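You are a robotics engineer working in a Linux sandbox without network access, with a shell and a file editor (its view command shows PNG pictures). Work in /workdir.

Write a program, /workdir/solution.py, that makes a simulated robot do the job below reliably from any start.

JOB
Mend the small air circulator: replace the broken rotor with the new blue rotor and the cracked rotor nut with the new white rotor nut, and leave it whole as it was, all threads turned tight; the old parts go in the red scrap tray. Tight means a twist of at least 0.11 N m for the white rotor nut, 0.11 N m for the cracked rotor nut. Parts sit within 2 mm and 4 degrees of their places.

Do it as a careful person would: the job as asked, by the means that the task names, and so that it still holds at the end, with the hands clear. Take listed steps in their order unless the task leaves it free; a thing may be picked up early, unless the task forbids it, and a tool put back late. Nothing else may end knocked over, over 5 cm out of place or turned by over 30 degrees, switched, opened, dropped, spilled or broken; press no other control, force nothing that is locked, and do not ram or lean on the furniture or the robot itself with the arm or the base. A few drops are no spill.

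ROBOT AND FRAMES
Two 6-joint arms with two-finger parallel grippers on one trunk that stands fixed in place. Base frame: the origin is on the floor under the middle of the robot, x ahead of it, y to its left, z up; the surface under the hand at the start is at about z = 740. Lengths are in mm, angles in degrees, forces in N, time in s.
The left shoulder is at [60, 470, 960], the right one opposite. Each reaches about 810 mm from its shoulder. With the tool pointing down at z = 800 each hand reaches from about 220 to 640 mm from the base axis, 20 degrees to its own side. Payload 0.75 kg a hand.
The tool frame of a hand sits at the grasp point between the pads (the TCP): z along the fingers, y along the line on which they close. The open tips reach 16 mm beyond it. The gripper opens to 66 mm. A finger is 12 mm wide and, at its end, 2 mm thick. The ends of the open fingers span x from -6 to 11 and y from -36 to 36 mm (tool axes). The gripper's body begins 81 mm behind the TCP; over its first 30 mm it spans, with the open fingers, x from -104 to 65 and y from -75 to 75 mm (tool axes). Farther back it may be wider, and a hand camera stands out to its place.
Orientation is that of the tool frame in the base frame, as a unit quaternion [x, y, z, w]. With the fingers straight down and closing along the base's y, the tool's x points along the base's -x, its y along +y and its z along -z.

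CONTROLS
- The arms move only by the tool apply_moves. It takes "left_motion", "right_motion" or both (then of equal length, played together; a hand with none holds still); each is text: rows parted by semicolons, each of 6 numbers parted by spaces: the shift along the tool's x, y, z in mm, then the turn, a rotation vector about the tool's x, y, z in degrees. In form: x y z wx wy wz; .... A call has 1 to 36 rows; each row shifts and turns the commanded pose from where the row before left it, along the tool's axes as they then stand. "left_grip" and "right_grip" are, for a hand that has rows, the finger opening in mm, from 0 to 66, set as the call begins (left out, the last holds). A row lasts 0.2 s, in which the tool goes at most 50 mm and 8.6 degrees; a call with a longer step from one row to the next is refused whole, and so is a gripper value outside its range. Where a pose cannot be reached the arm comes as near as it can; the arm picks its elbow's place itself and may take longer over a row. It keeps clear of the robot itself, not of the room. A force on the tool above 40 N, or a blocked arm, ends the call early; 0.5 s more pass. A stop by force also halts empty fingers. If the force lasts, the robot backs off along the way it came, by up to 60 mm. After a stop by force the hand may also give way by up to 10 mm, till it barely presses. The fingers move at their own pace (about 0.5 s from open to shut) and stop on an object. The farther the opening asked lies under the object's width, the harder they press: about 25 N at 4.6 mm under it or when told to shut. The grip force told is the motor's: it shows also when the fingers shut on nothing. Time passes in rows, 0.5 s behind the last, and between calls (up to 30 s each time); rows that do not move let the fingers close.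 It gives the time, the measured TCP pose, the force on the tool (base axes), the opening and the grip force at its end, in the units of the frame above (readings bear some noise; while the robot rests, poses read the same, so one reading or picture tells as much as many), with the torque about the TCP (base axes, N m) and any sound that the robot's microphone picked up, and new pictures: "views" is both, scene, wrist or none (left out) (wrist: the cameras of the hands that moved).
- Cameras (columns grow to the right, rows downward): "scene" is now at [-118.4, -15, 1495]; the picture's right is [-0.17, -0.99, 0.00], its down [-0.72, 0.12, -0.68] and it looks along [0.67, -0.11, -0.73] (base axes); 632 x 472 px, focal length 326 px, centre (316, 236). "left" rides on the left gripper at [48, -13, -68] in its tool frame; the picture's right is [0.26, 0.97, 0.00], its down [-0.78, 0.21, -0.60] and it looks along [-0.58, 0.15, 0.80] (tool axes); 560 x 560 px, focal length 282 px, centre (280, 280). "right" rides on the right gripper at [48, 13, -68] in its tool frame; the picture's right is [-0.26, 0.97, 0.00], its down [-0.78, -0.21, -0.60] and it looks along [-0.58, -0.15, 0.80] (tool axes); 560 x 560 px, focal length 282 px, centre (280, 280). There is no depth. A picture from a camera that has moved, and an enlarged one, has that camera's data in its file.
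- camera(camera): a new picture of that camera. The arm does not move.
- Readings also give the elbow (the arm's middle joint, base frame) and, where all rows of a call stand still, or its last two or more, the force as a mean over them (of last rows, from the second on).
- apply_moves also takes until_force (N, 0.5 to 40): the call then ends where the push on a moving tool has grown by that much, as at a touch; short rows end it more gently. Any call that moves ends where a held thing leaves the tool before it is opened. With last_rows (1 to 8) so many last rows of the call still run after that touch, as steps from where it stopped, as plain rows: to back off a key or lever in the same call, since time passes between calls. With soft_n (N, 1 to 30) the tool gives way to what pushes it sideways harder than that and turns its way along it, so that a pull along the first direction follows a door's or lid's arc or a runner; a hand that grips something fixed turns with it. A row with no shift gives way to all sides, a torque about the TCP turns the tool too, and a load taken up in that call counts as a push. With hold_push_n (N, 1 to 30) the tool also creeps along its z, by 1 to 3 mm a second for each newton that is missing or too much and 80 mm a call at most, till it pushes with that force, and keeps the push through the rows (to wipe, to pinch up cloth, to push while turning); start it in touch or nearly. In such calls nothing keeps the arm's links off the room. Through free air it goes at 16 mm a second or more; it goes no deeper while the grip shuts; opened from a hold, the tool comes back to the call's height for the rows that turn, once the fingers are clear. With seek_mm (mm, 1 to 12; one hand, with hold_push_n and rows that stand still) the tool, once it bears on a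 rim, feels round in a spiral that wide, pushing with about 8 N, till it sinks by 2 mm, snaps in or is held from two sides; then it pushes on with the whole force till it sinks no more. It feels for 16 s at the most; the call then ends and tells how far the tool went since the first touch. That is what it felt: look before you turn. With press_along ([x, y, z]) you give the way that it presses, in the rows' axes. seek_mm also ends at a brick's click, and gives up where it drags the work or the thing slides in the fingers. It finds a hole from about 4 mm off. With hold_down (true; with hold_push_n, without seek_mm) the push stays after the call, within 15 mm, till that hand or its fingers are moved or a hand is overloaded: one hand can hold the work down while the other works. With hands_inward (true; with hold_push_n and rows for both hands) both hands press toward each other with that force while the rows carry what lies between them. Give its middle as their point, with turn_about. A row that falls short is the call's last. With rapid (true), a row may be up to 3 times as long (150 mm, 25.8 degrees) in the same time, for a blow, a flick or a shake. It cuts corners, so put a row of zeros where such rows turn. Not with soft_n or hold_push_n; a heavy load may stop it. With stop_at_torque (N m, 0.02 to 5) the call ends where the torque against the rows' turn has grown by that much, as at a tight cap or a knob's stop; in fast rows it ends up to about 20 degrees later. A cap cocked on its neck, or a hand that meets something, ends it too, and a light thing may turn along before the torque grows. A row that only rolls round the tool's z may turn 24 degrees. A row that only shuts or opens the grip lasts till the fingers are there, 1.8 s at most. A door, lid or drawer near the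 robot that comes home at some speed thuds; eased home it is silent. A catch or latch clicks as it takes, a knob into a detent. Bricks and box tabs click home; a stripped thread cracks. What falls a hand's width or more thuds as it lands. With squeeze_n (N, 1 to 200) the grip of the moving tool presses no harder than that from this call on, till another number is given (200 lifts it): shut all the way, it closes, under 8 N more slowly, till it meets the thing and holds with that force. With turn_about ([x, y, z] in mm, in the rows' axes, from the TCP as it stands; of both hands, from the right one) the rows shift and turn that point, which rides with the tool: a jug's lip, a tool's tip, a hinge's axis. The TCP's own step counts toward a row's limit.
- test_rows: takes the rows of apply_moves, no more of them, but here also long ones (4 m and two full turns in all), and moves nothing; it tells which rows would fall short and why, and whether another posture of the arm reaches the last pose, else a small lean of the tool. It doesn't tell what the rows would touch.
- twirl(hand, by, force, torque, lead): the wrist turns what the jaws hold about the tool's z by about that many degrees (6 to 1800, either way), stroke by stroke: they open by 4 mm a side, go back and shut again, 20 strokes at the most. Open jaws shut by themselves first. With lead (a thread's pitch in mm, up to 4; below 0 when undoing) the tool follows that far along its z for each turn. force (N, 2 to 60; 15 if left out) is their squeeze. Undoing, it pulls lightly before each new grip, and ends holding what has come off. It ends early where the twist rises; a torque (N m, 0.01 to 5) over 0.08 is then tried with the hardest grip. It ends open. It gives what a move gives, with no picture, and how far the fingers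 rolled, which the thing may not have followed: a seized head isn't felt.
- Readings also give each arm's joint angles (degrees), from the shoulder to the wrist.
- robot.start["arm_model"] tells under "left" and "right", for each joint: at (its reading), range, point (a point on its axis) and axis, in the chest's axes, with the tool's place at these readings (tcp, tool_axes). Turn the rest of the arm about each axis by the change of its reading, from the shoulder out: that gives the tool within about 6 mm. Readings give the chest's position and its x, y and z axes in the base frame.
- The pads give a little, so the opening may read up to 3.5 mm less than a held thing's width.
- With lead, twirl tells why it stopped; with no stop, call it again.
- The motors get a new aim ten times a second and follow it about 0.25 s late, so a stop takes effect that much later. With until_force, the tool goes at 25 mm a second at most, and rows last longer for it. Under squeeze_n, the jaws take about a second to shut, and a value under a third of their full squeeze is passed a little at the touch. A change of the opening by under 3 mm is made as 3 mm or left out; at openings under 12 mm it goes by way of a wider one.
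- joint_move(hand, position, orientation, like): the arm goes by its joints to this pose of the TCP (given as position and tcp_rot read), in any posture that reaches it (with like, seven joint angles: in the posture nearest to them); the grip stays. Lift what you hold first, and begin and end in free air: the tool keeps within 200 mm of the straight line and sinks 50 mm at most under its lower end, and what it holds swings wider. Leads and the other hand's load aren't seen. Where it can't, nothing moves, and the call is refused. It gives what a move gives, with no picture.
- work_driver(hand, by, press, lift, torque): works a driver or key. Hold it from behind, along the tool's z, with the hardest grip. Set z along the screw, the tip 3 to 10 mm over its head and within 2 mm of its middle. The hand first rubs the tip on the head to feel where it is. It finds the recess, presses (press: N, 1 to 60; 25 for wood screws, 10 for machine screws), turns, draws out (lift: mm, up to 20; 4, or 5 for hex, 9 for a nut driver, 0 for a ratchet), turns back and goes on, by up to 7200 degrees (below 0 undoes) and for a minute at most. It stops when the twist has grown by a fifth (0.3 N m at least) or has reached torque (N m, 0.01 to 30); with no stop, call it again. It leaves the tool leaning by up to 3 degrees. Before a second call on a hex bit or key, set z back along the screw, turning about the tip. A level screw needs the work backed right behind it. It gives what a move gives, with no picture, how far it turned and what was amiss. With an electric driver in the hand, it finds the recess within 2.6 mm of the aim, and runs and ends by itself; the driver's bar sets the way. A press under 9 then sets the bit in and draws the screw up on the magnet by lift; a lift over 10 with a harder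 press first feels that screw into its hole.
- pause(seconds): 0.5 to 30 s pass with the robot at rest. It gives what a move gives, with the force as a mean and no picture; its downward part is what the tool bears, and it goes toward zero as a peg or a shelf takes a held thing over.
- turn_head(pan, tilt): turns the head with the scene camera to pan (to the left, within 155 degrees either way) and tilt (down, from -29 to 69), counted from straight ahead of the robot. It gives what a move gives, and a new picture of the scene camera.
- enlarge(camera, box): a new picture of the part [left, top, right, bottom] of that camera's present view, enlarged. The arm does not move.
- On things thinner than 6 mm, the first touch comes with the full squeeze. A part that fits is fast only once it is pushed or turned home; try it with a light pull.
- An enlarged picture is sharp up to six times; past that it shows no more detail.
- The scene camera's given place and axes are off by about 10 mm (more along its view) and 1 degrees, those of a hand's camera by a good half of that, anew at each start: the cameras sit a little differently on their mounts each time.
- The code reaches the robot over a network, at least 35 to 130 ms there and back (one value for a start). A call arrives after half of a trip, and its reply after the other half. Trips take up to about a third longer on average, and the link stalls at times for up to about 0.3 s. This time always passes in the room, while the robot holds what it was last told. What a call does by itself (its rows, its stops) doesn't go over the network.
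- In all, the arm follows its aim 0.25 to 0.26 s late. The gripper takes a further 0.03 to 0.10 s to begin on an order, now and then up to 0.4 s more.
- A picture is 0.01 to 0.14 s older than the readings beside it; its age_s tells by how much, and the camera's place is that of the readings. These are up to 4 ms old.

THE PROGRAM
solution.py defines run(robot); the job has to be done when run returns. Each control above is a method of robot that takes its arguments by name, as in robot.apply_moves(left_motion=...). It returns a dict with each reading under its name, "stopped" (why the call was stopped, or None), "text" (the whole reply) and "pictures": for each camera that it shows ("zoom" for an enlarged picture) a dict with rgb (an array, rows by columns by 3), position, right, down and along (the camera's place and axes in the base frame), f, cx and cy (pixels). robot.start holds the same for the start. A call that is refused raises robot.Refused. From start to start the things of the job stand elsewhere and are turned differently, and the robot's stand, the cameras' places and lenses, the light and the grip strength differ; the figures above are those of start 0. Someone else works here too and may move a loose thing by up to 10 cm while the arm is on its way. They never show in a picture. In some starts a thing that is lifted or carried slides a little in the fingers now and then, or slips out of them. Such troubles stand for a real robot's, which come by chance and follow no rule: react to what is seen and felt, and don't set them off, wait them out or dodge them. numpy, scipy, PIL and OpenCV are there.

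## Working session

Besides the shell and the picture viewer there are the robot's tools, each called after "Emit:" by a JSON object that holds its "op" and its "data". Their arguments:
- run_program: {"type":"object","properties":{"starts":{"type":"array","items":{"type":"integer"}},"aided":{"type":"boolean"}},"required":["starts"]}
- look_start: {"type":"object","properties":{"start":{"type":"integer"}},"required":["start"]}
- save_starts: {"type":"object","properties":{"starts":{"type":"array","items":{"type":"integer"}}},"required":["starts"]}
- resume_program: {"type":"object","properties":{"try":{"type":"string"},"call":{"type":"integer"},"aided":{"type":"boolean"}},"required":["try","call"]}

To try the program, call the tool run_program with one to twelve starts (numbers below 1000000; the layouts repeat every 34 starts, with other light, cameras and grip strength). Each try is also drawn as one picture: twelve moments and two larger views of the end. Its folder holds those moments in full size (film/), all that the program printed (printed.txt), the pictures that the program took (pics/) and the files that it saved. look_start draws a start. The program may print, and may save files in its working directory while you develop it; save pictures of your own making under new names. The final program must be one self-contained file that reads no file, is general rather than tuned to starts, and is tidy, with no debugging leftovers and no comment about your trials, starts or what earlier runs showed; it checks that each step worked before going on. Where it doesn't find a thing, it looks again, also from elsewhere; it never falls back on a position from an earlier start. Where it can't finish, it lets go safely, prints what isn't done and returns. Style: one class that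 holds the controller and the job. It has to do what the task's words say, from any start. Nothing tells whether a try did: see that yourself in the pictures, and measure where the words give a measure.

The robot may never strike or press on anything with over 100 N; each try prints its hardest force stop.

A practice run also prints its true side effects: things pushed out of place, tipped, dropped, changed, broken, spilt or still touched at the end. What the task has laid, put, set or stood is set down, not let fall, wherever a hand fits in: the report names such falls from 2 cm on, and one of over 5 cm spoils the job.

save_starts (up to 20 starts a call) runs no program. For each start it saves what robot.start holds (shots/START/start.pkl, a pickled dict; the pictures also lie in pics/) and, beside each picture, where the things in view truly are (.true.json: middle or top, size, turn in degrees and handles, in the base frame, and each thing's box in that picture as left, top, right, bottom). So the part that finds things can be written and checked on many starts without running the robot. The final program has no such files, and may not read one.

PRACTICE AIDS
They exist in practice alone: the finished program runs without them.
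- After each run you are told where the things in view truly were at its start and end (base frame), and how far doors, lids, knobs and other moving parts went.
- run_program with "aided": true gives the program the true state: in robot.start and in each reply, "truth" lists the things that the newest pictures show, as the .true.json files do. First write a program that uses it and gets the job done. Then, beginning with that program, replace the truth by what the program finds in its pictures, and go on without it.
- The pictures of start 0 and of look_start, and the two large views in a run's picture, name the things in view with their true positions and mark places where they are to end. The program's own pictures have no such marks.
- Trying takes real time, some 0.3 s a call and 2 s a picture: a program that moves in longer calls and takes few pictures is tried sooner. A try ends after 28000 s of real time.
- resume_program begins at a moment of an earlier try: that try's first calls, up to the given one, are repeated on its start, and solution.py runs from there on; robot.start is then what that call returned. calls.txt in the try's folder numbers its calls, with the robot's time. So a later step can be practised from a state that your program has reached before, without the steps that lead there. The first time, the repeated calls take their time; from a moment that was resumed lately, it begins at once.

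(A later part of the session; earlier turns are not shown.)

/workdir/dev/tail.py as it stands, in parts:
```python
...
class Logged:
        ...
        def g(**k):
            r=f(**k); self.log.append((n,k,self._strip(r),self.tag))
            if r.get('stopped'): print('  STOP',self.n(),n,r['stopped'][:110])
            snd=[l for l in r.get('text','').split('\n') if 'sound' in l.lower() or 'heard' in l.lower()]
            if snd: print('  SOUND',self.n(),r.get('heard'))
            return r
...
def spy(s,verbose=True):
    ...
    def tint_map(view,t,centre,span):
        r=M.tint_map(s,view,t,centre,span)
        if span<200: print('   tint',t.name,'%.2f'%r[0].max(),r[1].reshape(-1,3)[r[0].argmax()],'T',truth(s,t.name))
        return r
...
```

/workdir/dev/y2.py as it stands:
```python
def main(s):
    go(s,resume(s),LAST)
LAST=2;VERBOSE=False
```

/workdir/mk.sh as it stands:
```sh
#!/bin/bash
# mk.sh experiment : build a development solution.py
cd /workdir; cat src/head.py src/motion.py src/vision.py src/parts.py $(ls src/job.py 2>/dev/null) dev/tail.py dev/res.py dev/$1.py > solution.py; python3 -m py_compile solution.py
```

```bash
cd /workdir && sed -n 341,680p src/job.py
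```

```text
            turns += STROKE / 180
            if turns > THREAD_LENGTH / THREAD_PITCH + 0.7 and self.comes_off(nut):
                return
            self.swing_back(nut, -STROKE)
        raise Setback("the cracked nut doesn't come off")

    def comes_off(self, nut):
        """Lift the gripped nut a little, and keep it if the fan stays behind."""
        arm, low = self.right, self.tool(self.right)
        self.take_over(arm, nut)
        for _ in range(3):
            self.rise(arm, 9)
            if self.tool(arm)[2, 3] > low[2, 3] + 5 and self.sight(arm, self.rim, 4):
                nut.lean, nut.in_hand = 0, frame(nut.in_hand[:3, 3], aim(0, 0)[:3, :3])
                self.rise(arm, 12)
                return True
        self.move(arm, low, free=False)
        arm.held, nut.state = None, "fitted"
        return False

    def screw_on(self):
        """Run the white nut down till its twist shows it tight, and find it tight again under a new grip."""
        arm, nut = self.right, self.new_nut
        self.survey()
        self.stand_over(nut, STROKE)
        tight = False
        for _ in range(14):
            self.shut_on(arm, nut)
            if nut.proud - STROKE / 180 * THREAD_PITCH > 0.5:
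                self.turn_down(nut, STROKE, -STROKE, 21)
            else:
                was_tight = tight
                end, tight = self.feel_down(nut, 3 if tight else 10)
                if was_tight and tight and STROKE - end < 40:
                    self.let_go(nut)
                    return
            self.swing_back(nut, STROKE)
        raise Setback("the white nut doesn't get tight")

    def turn_down(self, nut, start, end, pace):
        """Turn the nut on with the fan pressed down. Gives its twist beyond the wrist's usual friction."""
        self.twist(nut, end, 10, pace)
        self.follow_thread(nut, end - start)
        self.twists.append(self.now["right_ft_torque"][2])
        return self.twists[-1] - np.median(self.twists)

    def feel_down(self, nut, step):
        """Make a stroke in short steps till the twist is high, or stays raised as the fan slips.

        Gives the last roll, and whether that happened.
        """
        roll, raised = STROKE, 0
        start = self.tool(self.right)
        while roll - step >= -STROKE and norm((self.tool(self.right) - start)[:2, 3]) < 7:
            twist = self.turn_down(nut, roll, roll - step, 8)
            roll, raised = roll - step, raised + step if twist > TIGHT else 0
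            if twist > 1.8 * TIGHT or raised > 22:
                return roll, True
            step = 3.5 if twist > 0.6 * TIGHT else min(2 * step, 10)
        return roll, False

    # ------------------------------------------------------------------ the steps

    def prepare(self):
        for arm in self.arms:
            self.park(arm)
        if not self.right.views:
            self.find_fan()
            self.calibrate(self.right, RIGHT_OUTLOOKS)
            self.park(self.right)
        if not self.left.views:
            self.calibrate(self.left, LEFT_OUTLOOKS)
        for thing in (self.new_nut, self.new_rotor, self.tray):
            self.search(thing)

    def loosen_pin(self, pin):
        """Draw a pin out of its catch, and leave it standing in the guard's lug to ride along."""
        for _ in range(3 if pin.latched is not False else 0):
            self.pry_pin(pin)
            if not pin.latched:
                pin.latched = False
                return
        if pin.latched:
            raise Setback("the guard pin doesn't come loose")

    def pry_pin(self, pin):
        """Grip the pin with the fingertips on the lug and lean the hand back, so that they lever it out.

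        That force stays within the fan, which a pull would tip.
        """
        arm, point, place, heading = self.right, self.pinch(pin), self.seat_of(pin), turn_of(self.fan.pose)
        if self.least_lean(pin, heading) > 3:
            heading += np.copysign(45, self.azimuth(arm, place) - heading)
        self.park(self.left)
        self.approach(arm, pin, heading, self.least_lean(pin, heading))
        self.set_grip(arm, pin.width + 4)
        self.lower(arm, point, np.r_[pin.pose[:2, 3], pin.level + 13], 4)
        self.shut_on(arm, pin)
        start, pivot, leaned = self.tool(arm), carry(self.tool(arm), point), 0
        for loose in (not pin.latched for _ in range(6)):
            self.lean_over(start, pivot, heading, leaned + np.array([1.3, 2.7, 4]), self.winding(arm, point, 5))
            leaned += 4
            if loose and (leaned > 12 or pin.latched is False):
                break
        low = carry(self.tool(arm), point)
        for pull in (0, 2):
            if not pin.latched and carry(self.tool(arm), point)[2] < low[2] + 0.8:
                self.creep(arm, point, low + 2 * UP, -pull)
        self.lower(arm, point, low + 2.5 * UP, 2)
        self.relax(arm)
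        self.set_grip(arm, pin.width + 10)
        if norm(carry(self.tool(arm), point)[:2] - low[:2]) > 2.5:
            self.settle(arm, point, low + 1.5 * UP, 1.5, 3)
        self.rise(arm, 20)

    def lean_over(self, start, pivot, heading, angles, wound):
        """Lean the right hand from its starting pose through these angles, about a pivot."""
        arm = self.right
        path = [self.joints_for(arm, frame(pivot, spin(along(heading - 90) * angle)) @ shifted(start, -pivot))
                for angle in angles]
        self.follow(arm, [arm.q] + [q for q in path if q is not None], wound=wound)

    def lay_guard_aside(self):
        if self.guard.state == "fitted":
            for pin in self.pins:
                self.loosen_pin(pin)
            self.survey()
            self.set_aside(self.right, self.guard)
        self.retrieve(self.guard)
        self.check_pins()

    def scrap(self, part, offset):
        """Lay an old part in the tray with the left hand, and see that it is there."""
        arm = self.left
        self.retrieve(part)
        if part is self.old_nut and part.state == "fitted":
            self.unscrew()
            self.set_aside(self.right, part)
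            self.retrieve(part)
        if part.state != "scrapped":
            self.bring_within_reach(arm, part, carry(self.tray.pose, offset), range(0, 36, 5))
            heading = self.carry_to(arm, part, carry(self.tray.pose, offset))
            self.travel(arm, self.raised(arm, self.carry_pose(part, self.tray.pose @ frame(offset), heading), 150))
            self.find_tray()
            self.set_down(arm, self.tray.pose @ frame(offset), heading)
            part.state = "scrapped"
        self.check_tray([part])

    def find_tray(self):
        for _ in range(2):
            view = self.overview()
            if self.locate(view, self.tray, 110):
                return view
            self.search(self.tray)
        raise Setback("the scrap tray isn't seen clearly")

    def check_tray(self, parts):
        self.park(self.left)
        view = self.find_tray()
        for part in parts:
            score, places = self.tint_map(view, part, self.tray.pose[:3, 3], 140)
            best = np.unravel_index(score.argmax(), score.shape)
            if score[best] < 0.15 or self.beside_tray(places[best]) > -8:
                part.state = "fallen"
                raise Setback("the %s isn't seen in the tray" % part.name)

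    def fit_rotor(self):
        """The rotor in the hand hides the fan, so the fan is measured first."""
        arm, rotor = self.right, self.new_rotor
        self.retrieve(rotor)
        self.bring_within_reach(arm, rotor, self.seat_of(rotor), range(0, 21, 5))
        self.survey()
        heading = self.carry_to(arm, rotor, self.seat_of(rotor))
        self.insert(arm, heading)
        self.move(arm, self.carry_pose(rotor, frame(self.seat_of(rotor)), heading), pace=6, free=False)
        self.release(arm, "fitted", rotor.seat[2])
        self.check_seat(rotor)

    def check_seat(self, part):
        """Look from above the fan whether the part sits right down in its place."""
        self.survey()
        part.shaken = not self.sight(self.right, part, 4) or norm(part.pose[:3, 3] - self.seat_of(part)) > 3
        if part.shaken:
            raise Setback("the %s isn't seen sitting in its place" % part.name)

    def fit_nut(self):
        if self.new_nut.state != "fitted":
            self.start_nut()
        self.screw_on()
        self.check_seat(self.new_nut)

    def start_nut(self):
        arm, nut = self.right, self.new_nut
        self.retrieve(nut)
        self.bring_within_reach(arm, nut, self.seat_of(nut), range(0, 21, 5))
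        heading = self.carry_to(arm, nut, self.seat_of(nut))
        for _ in range(3):
            self.insert(arm, heading)
            foot = nut.in_hand[:3, 3]
            axis = frame(carry(self.tool(arm), foot))
            turned = axis @ upright(0, -30) @ inv(axis) @ self.tool(arm)
            self.move(arm, turned, free=False, wound=self.winding(arm, foot, 6))
            if self.holds_fast(arm):
                nut.proud = THREAD_LENGTH
                self.release(arm, "fitted", nut.seat[2])
                return
        raise Setback("the white nut doesn't take the thread")

    def fit_guard(self):
        """The guard in the hand hides the fan, so the fan is measured first."""
        arm, guard = self.right, self.guard
        if guard.state != "loose" or any(pin.state != "fitted" for pin in self.pins):
            self.lay_guard_aside()
        self.survey()
        self.carry_to(arm, guard, self.seat_of(guard))
        self.land_guard()
        self.relax(arm)
        self.release(arm, "fitted", guard.seat[2])
        self.check_seat(guard)
        for pin in self.pins:
            if not self.sight(arm, pin, 4):
                self.inspect_pin(pin)

    def fasten_guard(self):
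        for _ in range(2):
            for pin in self.pins[::-1]:
                if not pin.latched:
                    self.press_pin(pin)
            self.turn_fan_back()

    def inspect_pin(self, pin):
        """Bring the open right hand over a pin, and measure it where it stands in its lug."""
        arm = self.right
        plan = self.need(arm, pin, [self.seat_of(pin)])
        pose = aim(self.seat_of(pin) + pin.height * UP, plan.headings[0], plan.lean) @ frame(-FINGERTIP)
        self.travel(arm, self.raised(arm, pose, pose[2, 3] + 14), grip=pin.width + 14)
        self.confirm(arm, pin, 7)

    def press_pin(self, pin):
        """Press the pin with the shut fingertips till its catch is heard, or it bears more than any catch would."""
        arm, top, tip = self.right, self.seat_of(pin) + 24.5 * UP, FINGERTIP
        self.inspect_pin(pin)
        self.set_grip(arm, 0)
        self.settle(arm, tip, pin.pose[:3, 3] + 30 * UP, 1, 5)
        for force in (8, 16, 26):
            if not pin.latched:
                height = self.lower(arm, tip, np.r_[pin.pose[:2, 3], top[2] - 4], force)
                pin.latched = pin.latched or force > 20 and self.now["right_wrist_force"][2] > 15 and height < top[2] + 2
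        self.relax(arm)
        self.rise(arm, 20)
        if not pin.latched:
            raise Setback("the guard pin doesn't snap home")

    def check_all(self):
        """Look once more at the closed fan and the tray, and bring the hands clear."""
        for part, offset in self.scrap_places():
            if part.state != "scrapped":
                self.scrap(part, offset)
        self.check_seat(self.guard)
        self.park(self.right)
        self.check_tray([self.old_nut, self.old_rotor])

    def scrap_places(self):
        return [(self.old_nut, [-75, 0, TRAY_FLOOR]), (self.old_rotor, [30, 0, TRAY_FLOOR])]

    def steps(self):
        return [("finding the fan and the parts", self.prepare),
                ("taking off the guard", self.lay_guard_aside),
                *[("putting the %s in the tray" % part.name, partial(self.scrap, part, offset))
                  for part, offset in self.scrap_places()],
                ("fitting the blue rotor", self.fit_rotor),
                ("screwing the white nut on tight", self.fit_nut),
                ("fitting the guard", self.fit_guard),
                ("pressing the guard pins home", self.fasten_guard),
                ("checking the work", self.check_all)]

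    # ------------------------------------------------------------------ the job

    def withdraw(self):
        """Stop pressing and bring both hands clear of the work."""
        for arm in self.arms:
            if self.tool(arm)[2, 3] < 150:
                self.relax(arm)
                if not arm.held and arm.gap > 5:
                    self.set_grip(arm, min(arm.gap + 5, 66))
                self.rise(arm, 40)
        for arm in self.arms:
            self.park(arm)

    def recover(self):
        """After a setback, draw back, empty the hands and see whether the fan still stands where it did."""
        for arm in self.arms:
            arm.sag, arm.friction = arm.sag * (SAG != 0), FRICTION
        self.withdraw()
        if self.right.views:
            before = self.fan.pose
            if self.locate(self.overview(), self.rim, 110) and norm((self.fan.pose - before)[:2, 3]) < 8:
                self.fan.pose = before
                self.follow_fan()
            for arm in self.arms:
                if arm.held:
                    self.set_aside(arm, arm.held)
            if self.guard.state != "fallen":
                self.survey()

    def attempt(self, name, step):
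        for tries in range(8):
            try:
                if tries:
                    self.recover()
                step()
                return True
            except (Setback, ValueError, cv2.error) as setback:
                print("While %s: %s." % (name, setback))
        return False

    def give_up(self):
        """Set down whatever is in the hands, and bring them clear."""
        with suppress(Setback):
            self.withdraw()
        for arm in self.arms:
            with suppress(Setback):
                if arm.held:
                    self.set_aside(arm, arm.held)
            with suppress(Setback):
                self.park(arm)

    def run(self):
        steps = self.steps()
        for k, (name, step) in enumerate(steps):
            if not self.attempt(name, step):
                self.give_up()
                print("Not done: %s." % "; ".join(name for name, _ in steps[k:]))
                return
        print("The air circulator is mended.")
```

```bash
cd /workdir && python3 - <<'E'
import re
p='dev/tail.py';t=open(p).read()
t=t.replace("if span<200: print('   tint'","if sys._getframe(1).f_code.co_name=='check_tray': print('   tint'")
open(p,'w').write(t)
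p='dev/y2.py';t=open(p).read().replace('LAST=2','LAST=99');open(p,'w').write(t)
E
cat dev/res.py; cat sum.sh f.sh; cat dev/off.py; ./mk.sh d1
```

```text
import glob
def resume(s):
    """find the dump that matches this moment"""
    if s.now['t']<1: return 0
    L=[]
    for f in sorted(glob.glob('/workdir/runs/*/s[01]*.pkl'))[::-1]:
        d=pickle.load(open(f,'rb'));L.append((abs(d['arms'][1]['q']-s.right.q).max()+abs(d['arms'][0]['q']-s.left.q).max(),len(L),f))
    e,_,f=min(L);print('resumed',f[14:],e)
    if e>2: raise Exception('no dump')
    load(s,f[14:-4]);s.mid='_r' in f[-12:];return int(f[-6:-4])
#!/bin/bash
# sum.sh batch : one line per trouble
for d in /workdir/runs/$1_*; do echo "=== ${d##*/} $(grep '^##' $d/out.txt | tail -1) $(grep '^== dump' $d/out.txt | tail -1 | cut -d' ' -f3-)"; awk '/^##/{k=$2} /^While|STOP|GAVE|Error|LOSE|NOLOC|NOHOLD|thud|crack[^e]/{print "  ["k"]",$0}' $d/out.txt | sed 's/  */ /g; s/\[ /[/g' | cut -c1-${2:-150} | head -${3:-14}; done
#!/bin/bash
# f.sh run from to [width]
echo "=== $1"; sed 's/lag \[[^]]*\]//; s/  */ /g; s/\[ /[/g; s/\(\.[0-9]\)[0-9]\{5,\}/\1/g' /workdir/runs/$1/out.txt | awk "/^## $2 /{p=1} /^## $3 /{p=0} p" | cut -c1-${4:-170}
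"""offline helpers"""
import sys,pickle,glob,subprocess,numpy as np,cv2
sys.path.insert(0,'/workdir')
src=''.join(open('/workdir/src/%s.py'%n).read() for n in('head','motion','vision','parts','job'))+open('/workdir/dev/tail.py').read()
exec(src)
def mk(run):
    L=pickle.load(open('/workdir/runs/%s/log.pkl'%run,'rb'))
    st=L[0][2]
    if 'arm_model' not in st: st=dict(st,arm_model=pickle.load(open('/workdir/shots/0/start.pkl','rb'))['arm_model'])
    s=Mender(SimpleNamespace(start=st));s.robot=None
    return s,L
def lview(f):
    d=pickle.load(open(f,'rb'));v=SimpleNamespace(**d['view']);v.image=cv2.imdecode(d['png'],1)[...,::-1].astype(np.float32)/d['grey'];v.hidden=cv2.imdecode(d['hid'],0);return d,v
```

Emit:
{"op": "run_program", "data": {"starts": [0,1,2,3,4,20], "aided": true}}

```text
start 0: the program ran to its end; ended at 1013 s after 497 calls; force stops 0; side effects: none; picture: runs/087_start0/film.png
truly, at the start (base frame, mm): blue rotor middle [520.0, -61.0, 763.0], turned -90.0 degrees; front guard middle [470.0, -235.0, 864.0], turned -90.0 degrees; white rotor nut middle [326.0, -233.0, 758.0], turned 18.0 degrees; guard pin middle [470.0, -143.0, 854.0], turned -90.0 degrees; guard pin middle [470.0, -327.0, 854.0], turned -90.0 degrees; broken rotor middle [463.0, -238.0, 835.0], turned -90.0 degrees; cracked rotor nut middle [470.0, -235.0, 858.0], turned -90.0 degrees; red scrap tray top [450.0, 119.0, 753.0], turned -90.0 degrees; small fan body middle [470.0, -235.0, 804.0], turned -90.0 degrees; red scrap tray middle [450.0, 119.0, 760.0], turned -90.0 degrees; fan parts board middle [450.0, -170.0, 750.0], turned -90.0 degrees
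truly, at the end (base frame, mm): blue rotor middle [520.0, -61.0, 763.0], turned -90.0 degrees; front guard middle [451.0, -658.0, 763.0], turned -91.0 degrees; white rotor nut middle [326.0, -233.0, 758.0], turned 18.0 degrees; broken rotor middle [463.0, -238.0, 835.0], turned -90.0 degrees; cracked rotor nut middle [470.0, -235.0, 858.0], turned -90.0 degrees; red scrap tray top [450.0, 119.0, 753.0], turned -90.0 degrees; small fan body middle [470.0, -235.0, 804.0], turned -90.0 degrees; fan parts board middle [450.0, -170.0, 750.0], turned -90.0 degrees; small air circulator leaflet middle [754.0, -249.0, 873.0], turned -91.0 degrees; red scrap tray middle [450.0, 119.0, 760.0], turned -90.0 degrees

start 1: the program ran to its end; ended at 635 s after 323 calls; force stops 0; side effects: none; picture: runs/087_start1/film.png
truly, at the start (base frame, mm): blue rotor middle [470.0, 89.0, 763.0], turned -90.0 degrees; front guard middle [420.0, -85.0, 864.0], turned -90.0 degrees; white rotor nut middle [379.0, -235.0, 758.0], turned -95.0 degrees; guard pin middle [420.0, 7.0, 854.0], turned -90.0 degrees; guard pin middle [420.0, -177.0, 854.0], turned -90.0 degrees; broken rotor middle [413.0, -88.0, 835.0], turned -90.0 degrees; cracked rotor nut middle [420.0, -85.0, 858.0], turned -90.0 degrees; red scrap tray top [400.0, 269.0, 753.0], turned -90.0 degrees; fan parts board middle [400.0, -20.0, 750.0], turned -90.0 degrees; small fan body middle [420.0, -85.0, 804.0], turned -90.0 degrees; red scrap tray middle [400.0, 269.0, 760.0], turned -90.0 degrees; small air circulator leaflet middle [699.0, -115.0, 873.0], turned -93.0 degrees
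truly, at the end (base frame, mm): blue rotor middle [470.0, 89.0, 763.0], turned -90.0 degrees; front guard middle [419.0, -86.0, 864.0], turned -91.0 degrees; white rotor nut middle [379.0, -235.0, 758.0], turned -95.0 degrees; guard pin middle [421.0, 7.0, 855.0], turned -101.0 degrees; guard pin middle [418.0, -177.0, 855.0], turned -99.0 degrees; broken rotor middle [412.0, -88.0, 835.0], turned -91.0 degrees; cracked rotor nut middle [419.0, -85.0, 858.0], turned -91.0 degrees; red scrap tray top [400.0, 269.0, 753.0], turned -90.0 degrees; small air circulator leaflet middle [699.0, -115.0, 873.0], turned -93.0 degrees; small fan body middle [419.0, -85.0, 804.0], turned -91.0 degrees; red scrap tray middle [400.0, 269.0, 760.0], turned -90.0 degrees; fan parts board middle [400.0, -20.0, 750.0], turned -90.0 degrees

start 2: the program ran to its end; ended at 436 s after 248 calls; force stops 0; side effects: none; picture: runs/087_start2/film.png
truly, at the start (base frame, mm): blue rotor middle [520.0, -11.0, 763.0], turned -90.0 degrees; front guard middle [470.0, -185.0, 864.0], turned -90.0 degrees; white rotor nut middle [290.0, -371.0, 758.0], turned 149.0 degrees; guard pin middle [470.0, -93.0, 854.0], turned -90.0 degrees; guard pin middle [470.0, -277.0, 854.0], turned -90.0 degrees; broken rotor middle [463.0, -188.0, 835.0], turned -90.0 degrees; cracked rotor nut middle [470.0, -185.0, 858.0], turned -90.0 degrees; red scrap tray top [450.0, 169.0, 753.0], turned -90.0 degrees; red scrap tray middle [450.0, 169.0, 760.0], turned -90.0 degrees; small fan body middle [470.0, -185.0, 804.0], turned -90.0 degrees; fan parts board middle [450.0, -120.0, 750.0], turned -90.0 degrees; small air circulator leaflet middle [743.0, -48.0, 873.0], turned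 -94.0 degrees
truly, at the end (base frame, mm): blue rotor middle [520.0, -11.0, 763.0], turned -90.0 degrees; front guard middle [450.0, -607.0, 761.0], turned -89.0 degrees; white rotor nut middle [290.0, -371.0, 758.0], turned 149.0 degrees; guard pin middle [448.0, -513.0, 752.0], turned -174.0 degrees; broken rotor middle [463.0, -188.0, 835.0], turned -90.0 degrees; cracked rotor nut middle [470.0, -185.0, 858.0], turned -90.0 degrees; red scrap tray top [450.0, 169.0, 753.0], turned -90.0 degrees; small fan body middle [470.0, -185.0, 804.0], turned -90.0 degrees; red scrap tray middle [450.0, 169.0, 760.0], turned -90.0 degrees; fan parts board middle [450.0, -120.0, 750.0], turned -90.0 degrees

start 3: the program ran to its end; ended at 688 s after 363 calls; force stops 0; side effects: none; picture: runs/087_start3/film.png
truly, at the start (base frame, mm): blue rotor middle [470.0, -11.0, 763.0], turned -90.0 degrees; front guard middle [420.0, -185.0, 864.0], turned -90.0 degrees; white rotor nut middle [393.0, -373.0, 758.0], turned -152.0 degrees; guard pin middle [420.0, -93.0, 854.0], turned -90.0 degrees; guard pin middle [420.0, -277.0, 854.0], turned -90.0 degrees; broken rotor middle [413.0, -188.0, 835.0], turned -90.0 degrees; cracked rotor nut middle [420.0, -185.0, 858.0], turned -90.0 degrees; red scrap tray top [400.0, 169.0, 753.0], turned -90.0 degrees; red scrap tray middle [400.0, 169.0, 760.0], turned -90.0 degrees; fan parts board middle [400.0, -120.0, 750.0], turned -90.0 degrees; small fan body middle [420.0, -185.0, 804.0], turned -90.0 degrees
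truly, at the end (base frame, mm): blue rotor middle [470.0, -11.0, 763.0], turned -90.0 degrees; front guard middle [402.0, -605.0, 761.0], turned -90.0 degrees; white rotor nut middle [393.0, -373.0, 758.0], turned -152.0 degrees; guard pin middle [402.0, -513.0, 752.0], turned -105.0 degrees; guard pin middle [403.0, -698.0, 752.0], turned -85.0 degrees; broken rotor middle [413.0, -188.0, 835.0], turned -90.0 degrees; cracked rotor nut middle [420.0, -185.0, 858.0], turned -90.0 degrees; red scrap tray top [400.0, 169.0, 753.0], turned -90.0 degrees; red scrap tray middle [400.0, 169.0, 760.0], turned -90.0 degrees; small fan body middle [420.0, -185.0, 804.0], turned -90.0 degrees

start 4: the program ran to its end; ended at 856 s after 433 calls; force stops 0; side effects: none; picture: runs/087_start4/film.png
truly, at the start (base frame, mm): blue rotor middle [570.0, -61.0, 763.0], turned -90.0 degrees; front guard middle [520.0, -235.0, 864.0], turned -90.0 degrees; white rotor nut middle [428.0, -437.0, 758.0], turned -89.0 degrees; guard pin middle [520.0, -327.0, 854.0], turned -90.0 degrees; broken rotor middle [513.0, -238.0, 835.0], turned -90.0 degrees; cracked rotor nut middle [520.0, -235.0, 858.0], turned -90.0 degrees; red scrap tray top [500.0, 119.0, 753.0], turned -90.0 degrees; red scrap tray middle [500.0, 119.0, 760.0], turned -90.0 degrees; small fan body middle [520.0, -235.0, 804.0], turned -90.0 degrees; fan parts board middle [500.0, -170.0, 750.0], turned -90.0 degrees
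truly, at the end (base frame, mm): blue rotor middle [570.0, -61.0, 763.0], turned -90.0 degrees; front guard middle [499.0, -654.0, 761.0], turned -90.0 degrees; white rotor nut middle [428.0, -437.0, 758.0], turned -89.0 degrees; broken rotor middle [513.0, -239.0, 835.0], turned -90.0 degrees; cracked rotor nut middle [520.0, -235.0, 858.0], turned -90.0 degrees; red scrap tray top [500.0, 119.0, 753.0], turned -90.0 degrees; small fan body middle [520.0, -235.0, 804.0], turned -90.0 degrees; fan parts board middle [500.0, -170.0, 750.0], turned -90.0 degrees; small air circulator leaflet middle [807.0, -190.0, 873.0], turned -86.0 degrees; red scrap tray middle [500.0, 119.0, 760.0], turned -90.0 degrees

start 20: the program ran to its end; ended at 1014 s after 511 calls; force stops 0; side effects: sf pin1 on the floor; picture: runs/087_start20/film.png
truly, at the start (base frame, mm): blue rotor middle [499.0, 98.0, 763.0], turned -90.0 degrees; front guard middle [470.0, -85.0, 864.0], turned -90.0 degrees; white rotor nut middle [335.0, -107.0, 758.0], turned -148.0 degrees; guard pin middle [470.0, 7.0, 854.0], turned -90.0 degrees; guard pin middle [470.0, -177.0, 854.0], turned -90.0 degrees; broken rotor middle [463.0, -88.0, 835.0], turned -90.0 degrees; red scrap tray top [450.0, 269.0, 753.0], turned -90.0 degrees; small fan body middle [470.0, -85.0, 804.0], turned -90.0 degrees; fan parts board middle [450.0, -20.0, 750.0], turned -90.0 degrees; red scrap tray middle [450.0, 269.0, 760.0], turned -90.0 degrees
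truly, at the end (base frame, mm): blue rotor middle [499.0, 98.0, 763.0], turned -90.0 degrees; front guard middle [450.0, -505.0, 761.0], turned -90.0 degrees; white rotor nut middle [335.0, -107.0, 758.0], turned -148.0 degrees; broken rotor middle [463.0, -88.0, 835.0], turned -90.0 degrees; cracked rotor nut middle [470.0, -85.0, 858.0], turned -90.0 degrees; red scrap tray top [450.0, 269.0, 753.0], turned -90.0 degrees; small fan body middle [470.0, -85.0, 804.0], turned -90.0 degrees; fan parts board middle [450.0, -20.0, 750.0], turned -90.0 degrees; red scrap tray middle [450.0, 269.0, 760.0], turned -90.0 degrees; small air circulator leaflet middle [765.0, -8.0, 873.0], turned -100.0 degrees
```

```bash
cd /workdir && cat > g.sh <<'E'
#!/bin/bash
# g.sh run [width] [lines]: from the first drop on
echo "=== $1"; sed 's/lag \[[^]]*\]//; s/  */ /g; s/\[ /[/g; s/\(\.[0-9]\)[0-9]\{5,\}/\1/g; s/\([0-9]\)\.0\([],)]\)/\1\2/g' /workdir/runs/$1/out.txt | awk '/DROP|LOSE|resumed/{p=1} p' | grep -v "SETBACK\|settle\| loc fan\|== dump" | cut -c1-${2:-170} | head -${3:-60}
E
chmod +x g.sh; for n in 0 1 2; do ./g.sh 087_start$n 170 40; done
```

```text
=== 087_start0
 DROP 117 guard [-14.8 -334.4 141.2] y-0.2 t0.1
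 SOUND 118 thud, thud
 LOSE guard [-16.5 -360.2 141.6] y-0.3 t0.1
While taking off the guard: the guard slipped out of the fingers.
 search guard [-10. -350. -9.] y-3.0 t0.0 T [-15, -345, -11] y0 t5
 138 examine guard s1.00 mid [-15. -344.2 18.2] t5 T [([-15, -345, 18], 5)]
 planfallen right rel 0 tool tilt 5 q [-18. 29. 104. 6. 50. -4.] room 97
 143 lower [-14.4 -345.2 35.3] to 35.1/1: [-14.4 -345.2]
 shut 144 pt [-14.5 -345.2 35.3] F [-0.5 -0.4 -0.3] Mz 0.04 gap 40.7
 148 hold guard h82 s0.71 o1 d [0.6 -0.1 -0.2] [0. -0.1 -0. ] [-20.2 -419.5 21. ] y0.3 t0.7 T [-20, -420, 20] y0 t1
 search guard [-19. -424. -9.] y-0.0 t0.0 T [-19, -423, -10] y-1 t2
 167 examine guard s1.00 mid [-18.8 -423. 13.6] t1 T [([-19, -423, 14], 2)]
 171 loc guard h193 s0.85 o19 [-18.4 -424. -7.4] y-0.7 t1.1 T [-19, -423, -10] y-1 t2
 197 examine guard pin s0.26 mid [13. -48.9 84.1] t49 T [([145, -567, -2], 81), ([-3, -488, 4], 177)]
While taking off the guard: it isn't seen how the guard pin lies.
 207 loc guard h206 s0.91 o18 [-18.8 -423.6 -7.5] y-0.5 t1.1 T [-19, -423, -10] y-1 t2
 247 examine guard pin s0.28 mid [12.8 -49.1 84.6] t48 T [([145, -567, -2], 81), ([-3, -488, 4], 177)]
While taking off the guard: it isn't seen how the guard pin lies.
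 257 loc guard h199 s0.88 o19 [-18.6 -423.6 -7.2] y-0.6 t1.1 T [-19, -423, -10] y-1 t2
 297 examine guard pin s0.15 mid [6.6 -34.4 86.1] t150 T [([145, -567, -2], 81), ([-3, -488, 4], 177)]
While taking off the guard: it isn't seen how the guard pin lies.
 307 loc guard h207 s0.92 o19 [-18.8 -423.7 -7.4] y-0.6 t1.2 T [-19, -423, -10] y-1 t2
 347 examine guard pin s0.14 mid [4.5 -27.3 87.8] t89 T [([145, -567, -2], 81), ([-3, -488, 4], 177)]
While taking off the guard: it isn't seen how the guard pin lies.
 357 loc guard h202 s0.90 o19 [-18.8 -423.7 -7.4] y-0.6 t1.2 T [-19, -423, -10] y-1 t2
 397 examine guard pin s0.24 mid [12.9 -49.1 84.5] t48 T [([145, -567, -2], 81), ([-3, -488, 4], 177)]
While taking off the guard: it isn't seen how the guard pin lies.
 407 loc guard h193 s0.85 o18 [-18.4 -423.4 -7.3] y-0.3 t1.1 T [-19, -423, -10] y-1 t2
 447 examine guard pin s0.16 mid [6. -28.8 86.1] t92 T [([145, -567, -2], 81), ([-3, -488, 4], 177)]
While taking off the guard: it isn't seen how the guard pin lies.
 457 loc guard h199 s0.88 o20 [-18.7 -423.5 -7.1] y-0.5 t1.2 T [-19, -423, -10] y-1 t2
 497 examine guard pin s0.23 mid [11.2 -47.8 88. ] t52 T [([145, -567, -2], 81), ([-3, -488, 4], 177)]
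While taking off the guard: it isn't seen how the guard pin lies.
GAVE UP
real time 656 cpu 69
=== 087_start1
 DROP 124 guard [-0.5 -0.7 134.4] y-1.0 t0.8
 LOSE guard [-2.8 -10.8 136. ] y-0.8 t1.3
While taking off the guard: the guard slipped out of the fingers.
 search guard [194. -20. -9.] y0.0 t0.0 T [-1, -1, 94] y-1 t0
 145 examine guard s0.26 mid [215.8 -12.2 10.2] t41 T [([-1, -1, 115], 0)]
While taking off the guard: it isn't seen how the guard lies.
 search guard [194. -20. -9.] y0.0 t0.0 T [-1, -1, 94] y-1 t0
 163 examine guard s0.25 mid [217.2 -10.7 8. ] t44 T [([-1, -1, 115], 0)]
While taking off the guard: it isn't seen how the guard lies.
 search guard [204. -32. -9.] y0.0 t0.0 T [-1, -1, 94] y-1 t0
 195 examine guard s0.29 mid [216.3 -11.5 10.7] t46 T [([-1, -1, 115], 0)]
While taking off the guard: it isn't seen how the guard lies.
 search guard [192. -4. -9.] y0.0 t0.0 T [-1, -1, 94] y-1 t0
 227 examine guard s0.27 mid [216.9 1.3 12.7] t70 T [([-1, -1, 115], 0)]
While taking off the guard: it isn't seen how the guard lies.
 search guard [180. -14. -9.] y0.0 t0.0 T [-1, -1, 94] y-1 t0
 259 examine guard s0.26 mid [216. -11.9 10.2] t41 T [([-1, -1, 115], 0)]
While taking off the guard: it isn't seen how the guard lies.
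 search guard [188. -34. -9.] y0.0 t0.0 T [-1, -1, 94] y-1 t0
 291 examine guard s0.25 mid [216.8 -10.5 6.9] t43 T [([-1, -1, 115], 0)]
While taking off the guard: it isn't seen how the guard lies.
 search guard [205. -29. -9.] y-81.0 t0.0 T [-1, -1, 94] y-1 t0
 323 examine guard s0.29 mid [217.8 -5.4 14.6] t57 T [([-1, -1, 115], 0)]
While taking off the guard: it isn't seen how the guard lies.
GAVE UP
real time 484 cpu 52
=== 087_start2
 DROP 120 guard [-13.6 -260.8 141.2] y-0.1 t0.2
 SOUND 121 thud
 LOSE guard [-12.5 -293.5 141.5] y0.4 t0.3
While taking off the guard: the guard slipped out of the fingers.
 search guard [-15. -260. 0.] y0.0 t0.0 T [-14, -260, 0] y0 t0
 141 examine guard s0.87 mid [-13.7 -260.3 21.4] t0 T [([-14, -260, 21], 0)]
 planfallen right rel 0 tool tilt 0 q [3. 26. 108. 1. 47. -1.] room 78
 146 lower [-12.9 -259.6 38.2] to 38.4/1: [-12.9 -259.6]
 shut 147 pt [-12.9 -259.5 38.2] F [1.2 0.2 1.3] Mz -0.02 gap 40.8
 151 hold guard h74 s0.55 o0 d [0.1 -0.1 -0.2] [0. 0.1 0.7] [-20.2 -420.5 19.9] y0.2 t0.2 T [-20, -421, 20] y0 t0
 search guard [-20. -420. -9.] y0.1 t0.0 T [-20, -420, -9] y0 t0
 170 examine guard s0.84 mid [-19.8 -420.3 12. ] t0 T [([-20, -420, 12], 0)]
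 174 loc guard h154 s0.75 o2 [-19.4 -420.4 -9.1] y0.1 t0.4 T [-20, -420, -9] y0 t0
 search guard pin [-5. -130. 0.] y0.0 t0.0 T [0, -121, -6] y47 t81 [-20, -512, -9] y2 t0
 190 examine guard pin s0.89 mid [-0.1 -121. 9.2] t76 T [([0, -121, 7], 81), ([-20, -512, 3], 0)]
 planfallen right rel -25 tool tilt 51 q [7. 33. 128. 123. 39. -162.] room 7
 198 lower [-0.3 -120.7 11.3] to 11.2/1: [-0.3 -120.7]
 shut 199 pt [-0.3 -120.7 11.3] F [0.1 0.2 0.7] Mz -0.04 gap 15.2
 205 hold guard pin h19 s0.83 o1 d [0. -3.4 -0. ] [1.9 -0.1 2.7] [-23.9 -323.5 21. ] y-130.3 t3.1 T [-24, -323, 20] y-84 t5
 206 loc guard h49 s0.60 o1 [-19.9 -420.5 -8.8] y0.1 t0.1 T [-20, -420, -9] y0 t0
 238 land guard pin n31 z0 14 at [0. 0.9 0.7 -0. ] end [-0. 2. -7.3 -0. ] F8
 245 loc guard h127 s0.81 o0 [-20.6 -421.4 -9.4] y0.6 t0.1 T [-20, -422, -9] y1 t0
real time 366 cpu 24
```

```bash
cd /workdir && for n in 3 4 20; do ./g.sh 087_start$n 170 36; done
```

```text
=== 087_start3
 DROP 127 guard [-9. -226.8 141.8] y-0.3 t0.2
 SOUND 128 thud
 LOSE guard [-10. -260. 140.8] y-0.0 t0.1
While taking off the guard: the guard slipped out of the fingers.
 search guard [-11. -226. 0.] y0.0 t0.0 T [-9, -227, 0] y0 t0
 148 examine guard s0.38 mid [-9.5 -227.3 0.5] t16 T [([-9, -227, 21], 0)]
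While taking off the guard: it isn't seen how the guard lies.
 search guard [-11. -226. 0.] y0.0 t0.0 T [-9, -227, 0] y0 t0
 166 examine guard s0.42 mid [-9.7 -226.2 -2.8] t20 T [([-9, -227, 21], 0)]
While taking off the guard: it isn't seen how the guard lies.
 search guard [-7. -225. 0.] y0.0 t0.0 T [-9, -227, 0] y0 t0
 198 examine guard s0.37 mid [-9.5 -228.4 2.3] t16 T [([-9, -227, 21], 0)]
While taking off the guard: it isn't seen how the guard lies.
 search guard [-10. -226. 0.] y0.0 t0.0 T [-9, -227, 0] y0 t0
 230 examine guard s0.43 mid [-8. -228.2 9. ] t12 T [([-9, -227, 21], 0)]
While taking off the guard: it isn't seen how the guard lies.
 search guard [-10. -226. 0.] y0.0 t0.0 T [-9, -227, 0] y0 t0
 262 examine guard s0.42 mid [-9.9 -226.5 -4.3] t20 T [([-9, -227, 21], 0)]
While taking off the guard: it isn't seen how the guard lies.
 search guard [-10. -226. 0.] y0.0 t0.0 T [-9, -227, 0] y0 t0
 294 examine guard s0.39 mid [-9.6 -226.3 -3.1] t20 T [([-9, -227, 21], 0)]
While taking off the guard: it isn't seen how the guard lies.
 search guard [-10. -226. 0.] y0.0 t0.0 T [-9, -227, 0] y0 t0
 326 examine guard s0.82 mid [-9.2 -227.5 21.5] t0 T [([-9, -227, 21], 0)]
 planfallen right rel 0 tool tilt 0 q [9. 21. 115. -1. 47. 4.] room 43
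 332 lower [-9.6 -228.2 37.9] to 38.5/1: [-9.6 -228.2]
 shut 333 pt [-9.6 -228. 38. ] F [-0.4 0.2 0.1] Mz -0.08 gap 40.3
 337 NOHOLD guard h73 s0.57 o1 d [0. -0. -0.] [0. 0. 0.] [-22.7 -419.3 19.7] y-0.4 t0.4 T [-22, -418, 18] y0 t0
 search guard [-18. -420. -9.] y0.1 t0.0 T [-18, -420, -9] y0 t0
 356 examine guard s0.73 mid [-18.3 -420.6 12. ] t0 T [([-18, -420, 12], 0)]
 360 loc guard h146 s0.69 o1 [-18. -420.9 -9.2] y-0.4 t0.3 T [-18, -420, -9] y0 t0
real time 522 cpu 59
=== 087_start4
 DROP 119 guard [-12. -327.7 139.4] y-0.4 t0.4
 SOUND 120 thud
 LOSE guard [-11.7 -353.5 139.8] y-0.1 t0.2
While taking off the guard: the guard slipped out of the fingers.
 search guard [-10. -344. -9.] y0.0 t0.0 T [-11, -346, -11] y0 t5
 140 examine guard s0.99 mid [-10.6 -346.7 18. ] t4 T [([-11, -346, 18], 5)]
 planfallen right rel 0 tool tilt 4 q [-17. 37. 87. 7. 58. -4.] room 97
 149 lower [-10.5 -347.7 36. ] to 34.9/1: 34.9/1.1 [-11.1 -348.5]
 shut 150 pt [-11.1 -348.6 34.8] F [-3.8 1.6 2.3] Mz -0.06 gap 40.5
 154 hold guard h95 s0.82 o0 d [0. 0. 0.1] [0.2 0. -0. ] [-18.2 -418.2 22.2] y0.2 t0.2 T [-18, -418, 22] y0 t0
 search guard [-21. -419. -9.] y-0.0 t0.0 T [-21, -419, -9] y0 t0
 173 examine guard s1.00 mid [-21.4 -419.3 11.8] t0 T [([-21, -419, 12], 0)]
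 177 loc guard h177 s0.87 o1 [-20.8 -419.5 -8.7] y-0.0 t0.2 T [-21, -419, -9] y0 t0
 193 examine guard pin s0.16 mid [-11.3 -33.4 80.7] t60 T [([-105, -463, -2], 81), ([-60, -540, -2], 81)]
While taking off the guard: it isn't seen how the guard pin lies.
 203 loc guard h181 s0.88 o1 [-21.4 -419.5 -9.3] y-0.1 t0.2 T [-21, -419, -9] y0 t0
 233 examine guard pin s0.17 mid [7.2 -38.2 90.9] t130 T []
While taking off the guard: it isn't seen how the guard pin lies.
 243 loc guard h177 s0.87 o0 [-21.1 -419.5 -9.1] y-0.0 t0.2 T [-21, -419, -9] y0 t0
 273 examine guard pin s0.19 mid [-15.2 -32.6 90.8] t56 T []
While taking off the guard: it isn't seen how the guard pin lies.
 283 loc guard h182 s0.88 o1 [-21.1 -419.4 -9.3] y-0.0 t0.2 T [-21, -419, -9] y0 t0
 313 examine guard pin s0.16 mid [-12.6 -30.9 87.1] t125 T []
While taking off the guard: it isn't seen how the guard pin lies.
 323 loc guard h179 s0.87 o1 [-20.8 -419.5 -9.3] y-0.0 t0.2 T [-21, -419, -9] y0 t0
 353 examine guard pin s0.26 mid [-13.4 -37.9 79.9] t60 T []
While taking off the guard: it isn't seen how the guard pin lies.
 363 loc guard h179 s0.87 o1 [-21. -419.5 -9.4] y-0.1 t0.2 T [-21, -419, -9] y0 t0
 393 examine guard pin s0.23 mid [-13.4 -37.9 80.3] t60 T []
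While taking off the guard: it isn't seen how the guard pin lies.
 403 loc guard h176 s0.86 o0 [-21. -419.4 -9.2] y-0.1 t0.2 T [-21, -419, -9] y0 t0
 433 examine guard pin s0.16 mid [7.5 -38. 90.6] t110 T []
While taking off the guard: it isn't seen how the guard pin lies.
GAVE UP
real time 615 cpu 70
=== 087_start20
 DROP 129 guard [-17.1 -357.9 142.1] y-0.2 t0.3
 SOUND 130 thud
 SOUND 131 thud, thud
 LOSE guard [-17.9 -378. 144. ] y-0.1 t0.2
While taking off the guard: the guard slipped out of the fingers.
 search guard [-12. -363. -9.] y-3.0 t0.0 T [-16, -360, -11] y0 t4
 150 examine guard s0.99 mid [-16.7 -360.5 17.3] t4 T [([-16, -360, 17], 4)]
 planfallen right rel 0 tool tilt 4 q [1. 25. 110. 7. 43. -2.] room 97
 157 lower [-16.1 -362.3 34.3] to 34.3/1: [-16.1 -362.3]
 shut 158 pt [-16.2 -362.3 34.5] F [-2.6 0. -0.4] Mz -0.03 gap 40.8
 162 hold guard h118 s0.77 o0 d [0. 0. -0.2] [-0.5 0.1 -0.1] [-16.9 -420.4 21.9] y0.3 t0.3 T [-17, -420, 22] y0 t0
 search guard [-20. -422. -9.] y0.4 t0.0 T [-20, -420, -9] y0 t0
 181 examine guard s1.00 mid [-20.4 -420.1 11.8] t0 T [([-20, -420, 12], 0)]
 185 loc guard h182 s0.86 o1 [-20.1 -420. -9.3] y0.1 t0.2 T [-20, -420, -9] y0 t0
 211 examine guard pin s0.11 mid [0.4 8.9 70.7] t160 T [([5, -385, -2], 81), ([-133, -514, -742], 81)]
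While taking off the guard: it isn't seen how the guard pin lies.
 221 loc guard h178 s0.85 o1 [-20.2 -420. -9.2] y0.1 t0.2 T [-20, -420, -9] y0 t0
 261 examine guard pin s0.12 mid [-2.3 6.6 66.4] t18 T [([5, -385, -2], 81), ([-133, -514, -742], 81)]
While taking off the guard: it isn't seen how the guard pin lies.
 271 loc guard h182 s0.85 o1 [-20.3 -419.8 -9.5] y0.0 t0.2 T [-20, -420, -9] y0 t0
 311 examine guard pin s0.18 mid [-2.8 -36.6 116.8] t55 T [([5, -385, -2], 81), ([-133, -514, -742], 81)]
While taking off the guard: it isn't seen how the guard pin lies.
 321 loc guard h183 s0.86 o1 [-20.3 -420. -9.3] y0.2 t0.2 T [-20, -420, -9] y0 t0
 361 examine guard pin s0.12 mid [4.9 -27.4 85.8] t74 T [([5, -385, -2], 81), ([-133, -514, -742], 81)]
While taking off the guard: it isn't seen how the guard pin lies.
 371 loc guard h193 s0.88 o1 [-20.2 -420. -9.3] y0.0 t0.2 T [-20, -420, -9] y0 t0
 411 examine guard pin s0.12 mid [7.6 -31.4 84.2] t111 T [([5, -385, -2], 81), ([-133, -514, -742], 81)]
While taking off the guard: it isn't seen how the guard pin lies.
 421 loc guard h182 s0.85 o1 [-20.2 -419.9 -9.4] y0.1 t0.3 T [-20, -420, -9] y0 t0
 461 examine guard pin s0.17 mid [-3. -36.4 120.4] t58 T [([5, -385, -2], 81), ([-133, -514, -742], 81)]
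While taking off the guard: it isn't seen how the guard pin lies.
 471 loc guard h184 s0.85 o1 [-20. -420.3 -9.2] y0.1 t0.2 T [-20, -420, -9] y0 t0
 511 examine guard pin s0.17 mid [-9.9 -36.5 123.5] t135 T [([5, -385, -2], 81), ([-133, -514, -742], 81)]
While taking off the guard: it isn't seen how the guard pin lies.
GAVE UP
real time 703 cpu 72
```

View /workdir/runs/087_start0/film.png

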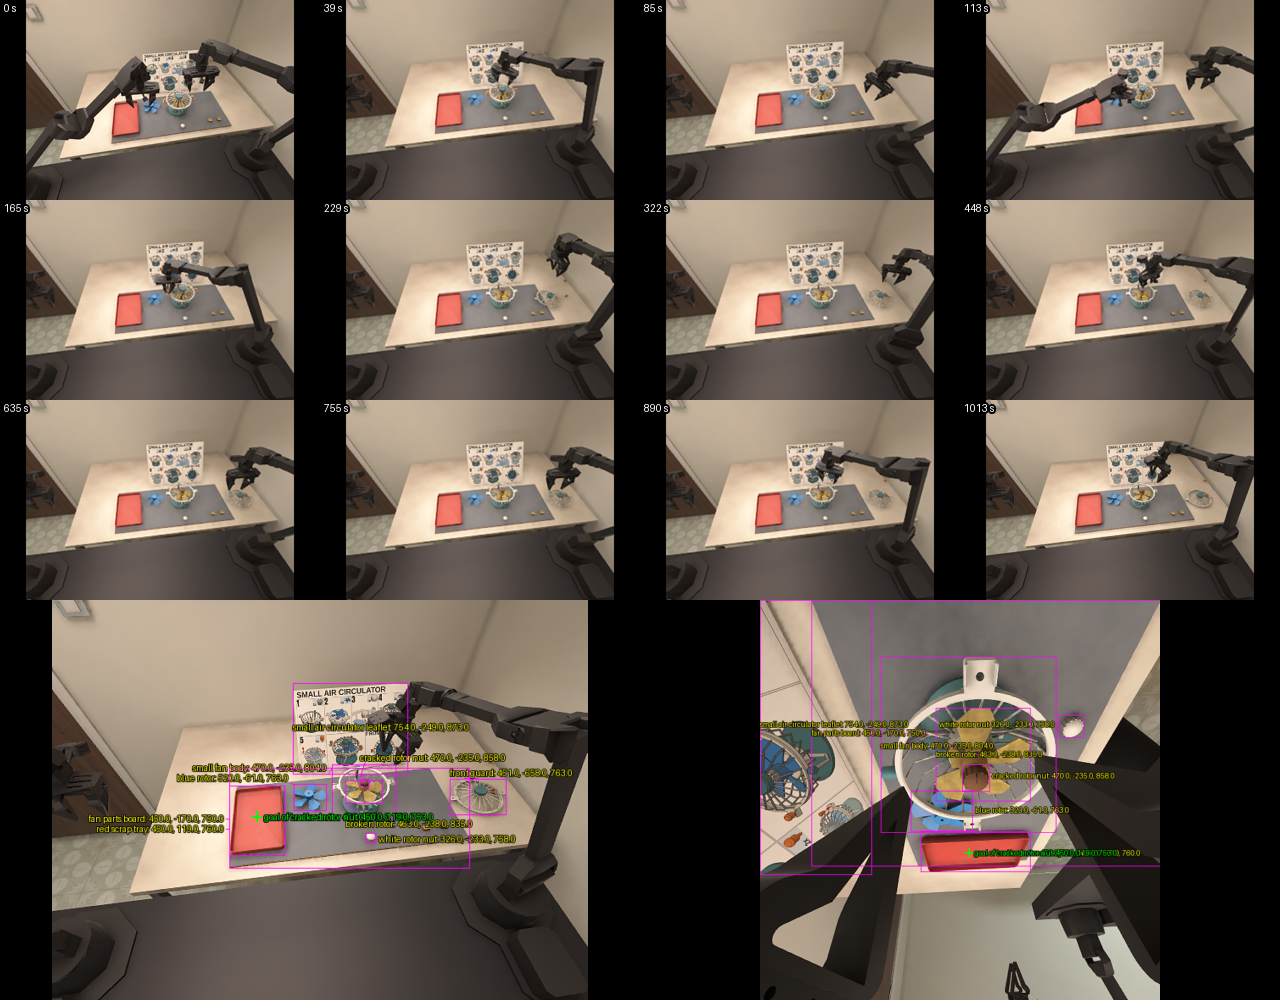

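```bash
cd /workdir && ls runs/087_start4/pics | sed -n '60,110p' | tr '\n' ' '; ls runs/087_start4/*.pkl | grep -v o_ | tr '\n' ' '; sed -n '175,195p' runs/087_start4/calls.txt | cut -c1-100
```

```text
164_right.png 168_right.json 168_right.png 184_right.json 184_right.png 191_right.json 191_right.png 195_zoom.json 195_zoom.png 198_right.json 198_right.png 202_right.json 202_right.png 205_right.json 205_right.png 210_right.json 210_right.png 214_right.json 214_right.png 217_zoom.json 217_zoom.png 221_zoom.json 221_zoom.png 224_zoom.json 224_zoom.png 227_zoom.json 227_zoom.png 231_zoom.json 231_zoom.png 234_right.json 234_right.png 239_right.json 239_right.png 243_right.json 243_right.png 246_right.json 246_right.png 249_right.json 249_right.png 252_right.json 252_right.png 258_left.json 258_left.png 261_zoom.json 261_zoom.png 264_zoom.json 264_zoom.png 268_zoom.json 268_zoom.png 271_zoom.json 271_zoom.png runs/087_start4/log.pkl runs/087_start4/s01.pkl runs/087_start4/s0_r1_01.pkl runs/087_start4/s0_r2_01.pkl runs/087_start4/s0_r3_01.pkl runs/087_start4/s0_r4_01.pkl runs/087_start4/s0_r5_01.pkl runs/087_start4/s0_r6_01.pkl runs/087_start4/s0_r7_01.pkl runs/087_start4/x_140.pkl runs/087_start4/x_173.pkl runs/087_start4/x_193.pkl runs/087_start4/x_233.pkl runs/087_start4/x_273.pkl runs/087_start4/x_313.pkl runs/087_start4/x_353.pkl runs/087_start4/x_393.pkl runs/087_start4/x_433.pkl 175 325.7 s apply_moves
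176 327.4 s apply_moves
177 327.5 s camera
178 329.8 s apply_moves
179 330.6 s joint_move
180 333.3 s apply_moves
181 333.4 s camera
182 334.2 s joint_move
183 337.6 s apply_moves
184 337.7 s enlarge
185 338.7 s joint_move
186 344.6 s apply_moves
187 344.7 s enlarge
188 345.5 s joint_move
189 351.1 s apply_moves
190 351.3 s enlarge
191 352.1 s joint_move
192 357.8 s apply_moves
193 357.9 s enlarge
194 364.0 s joint_move
195 370.0 s apply_moves
```

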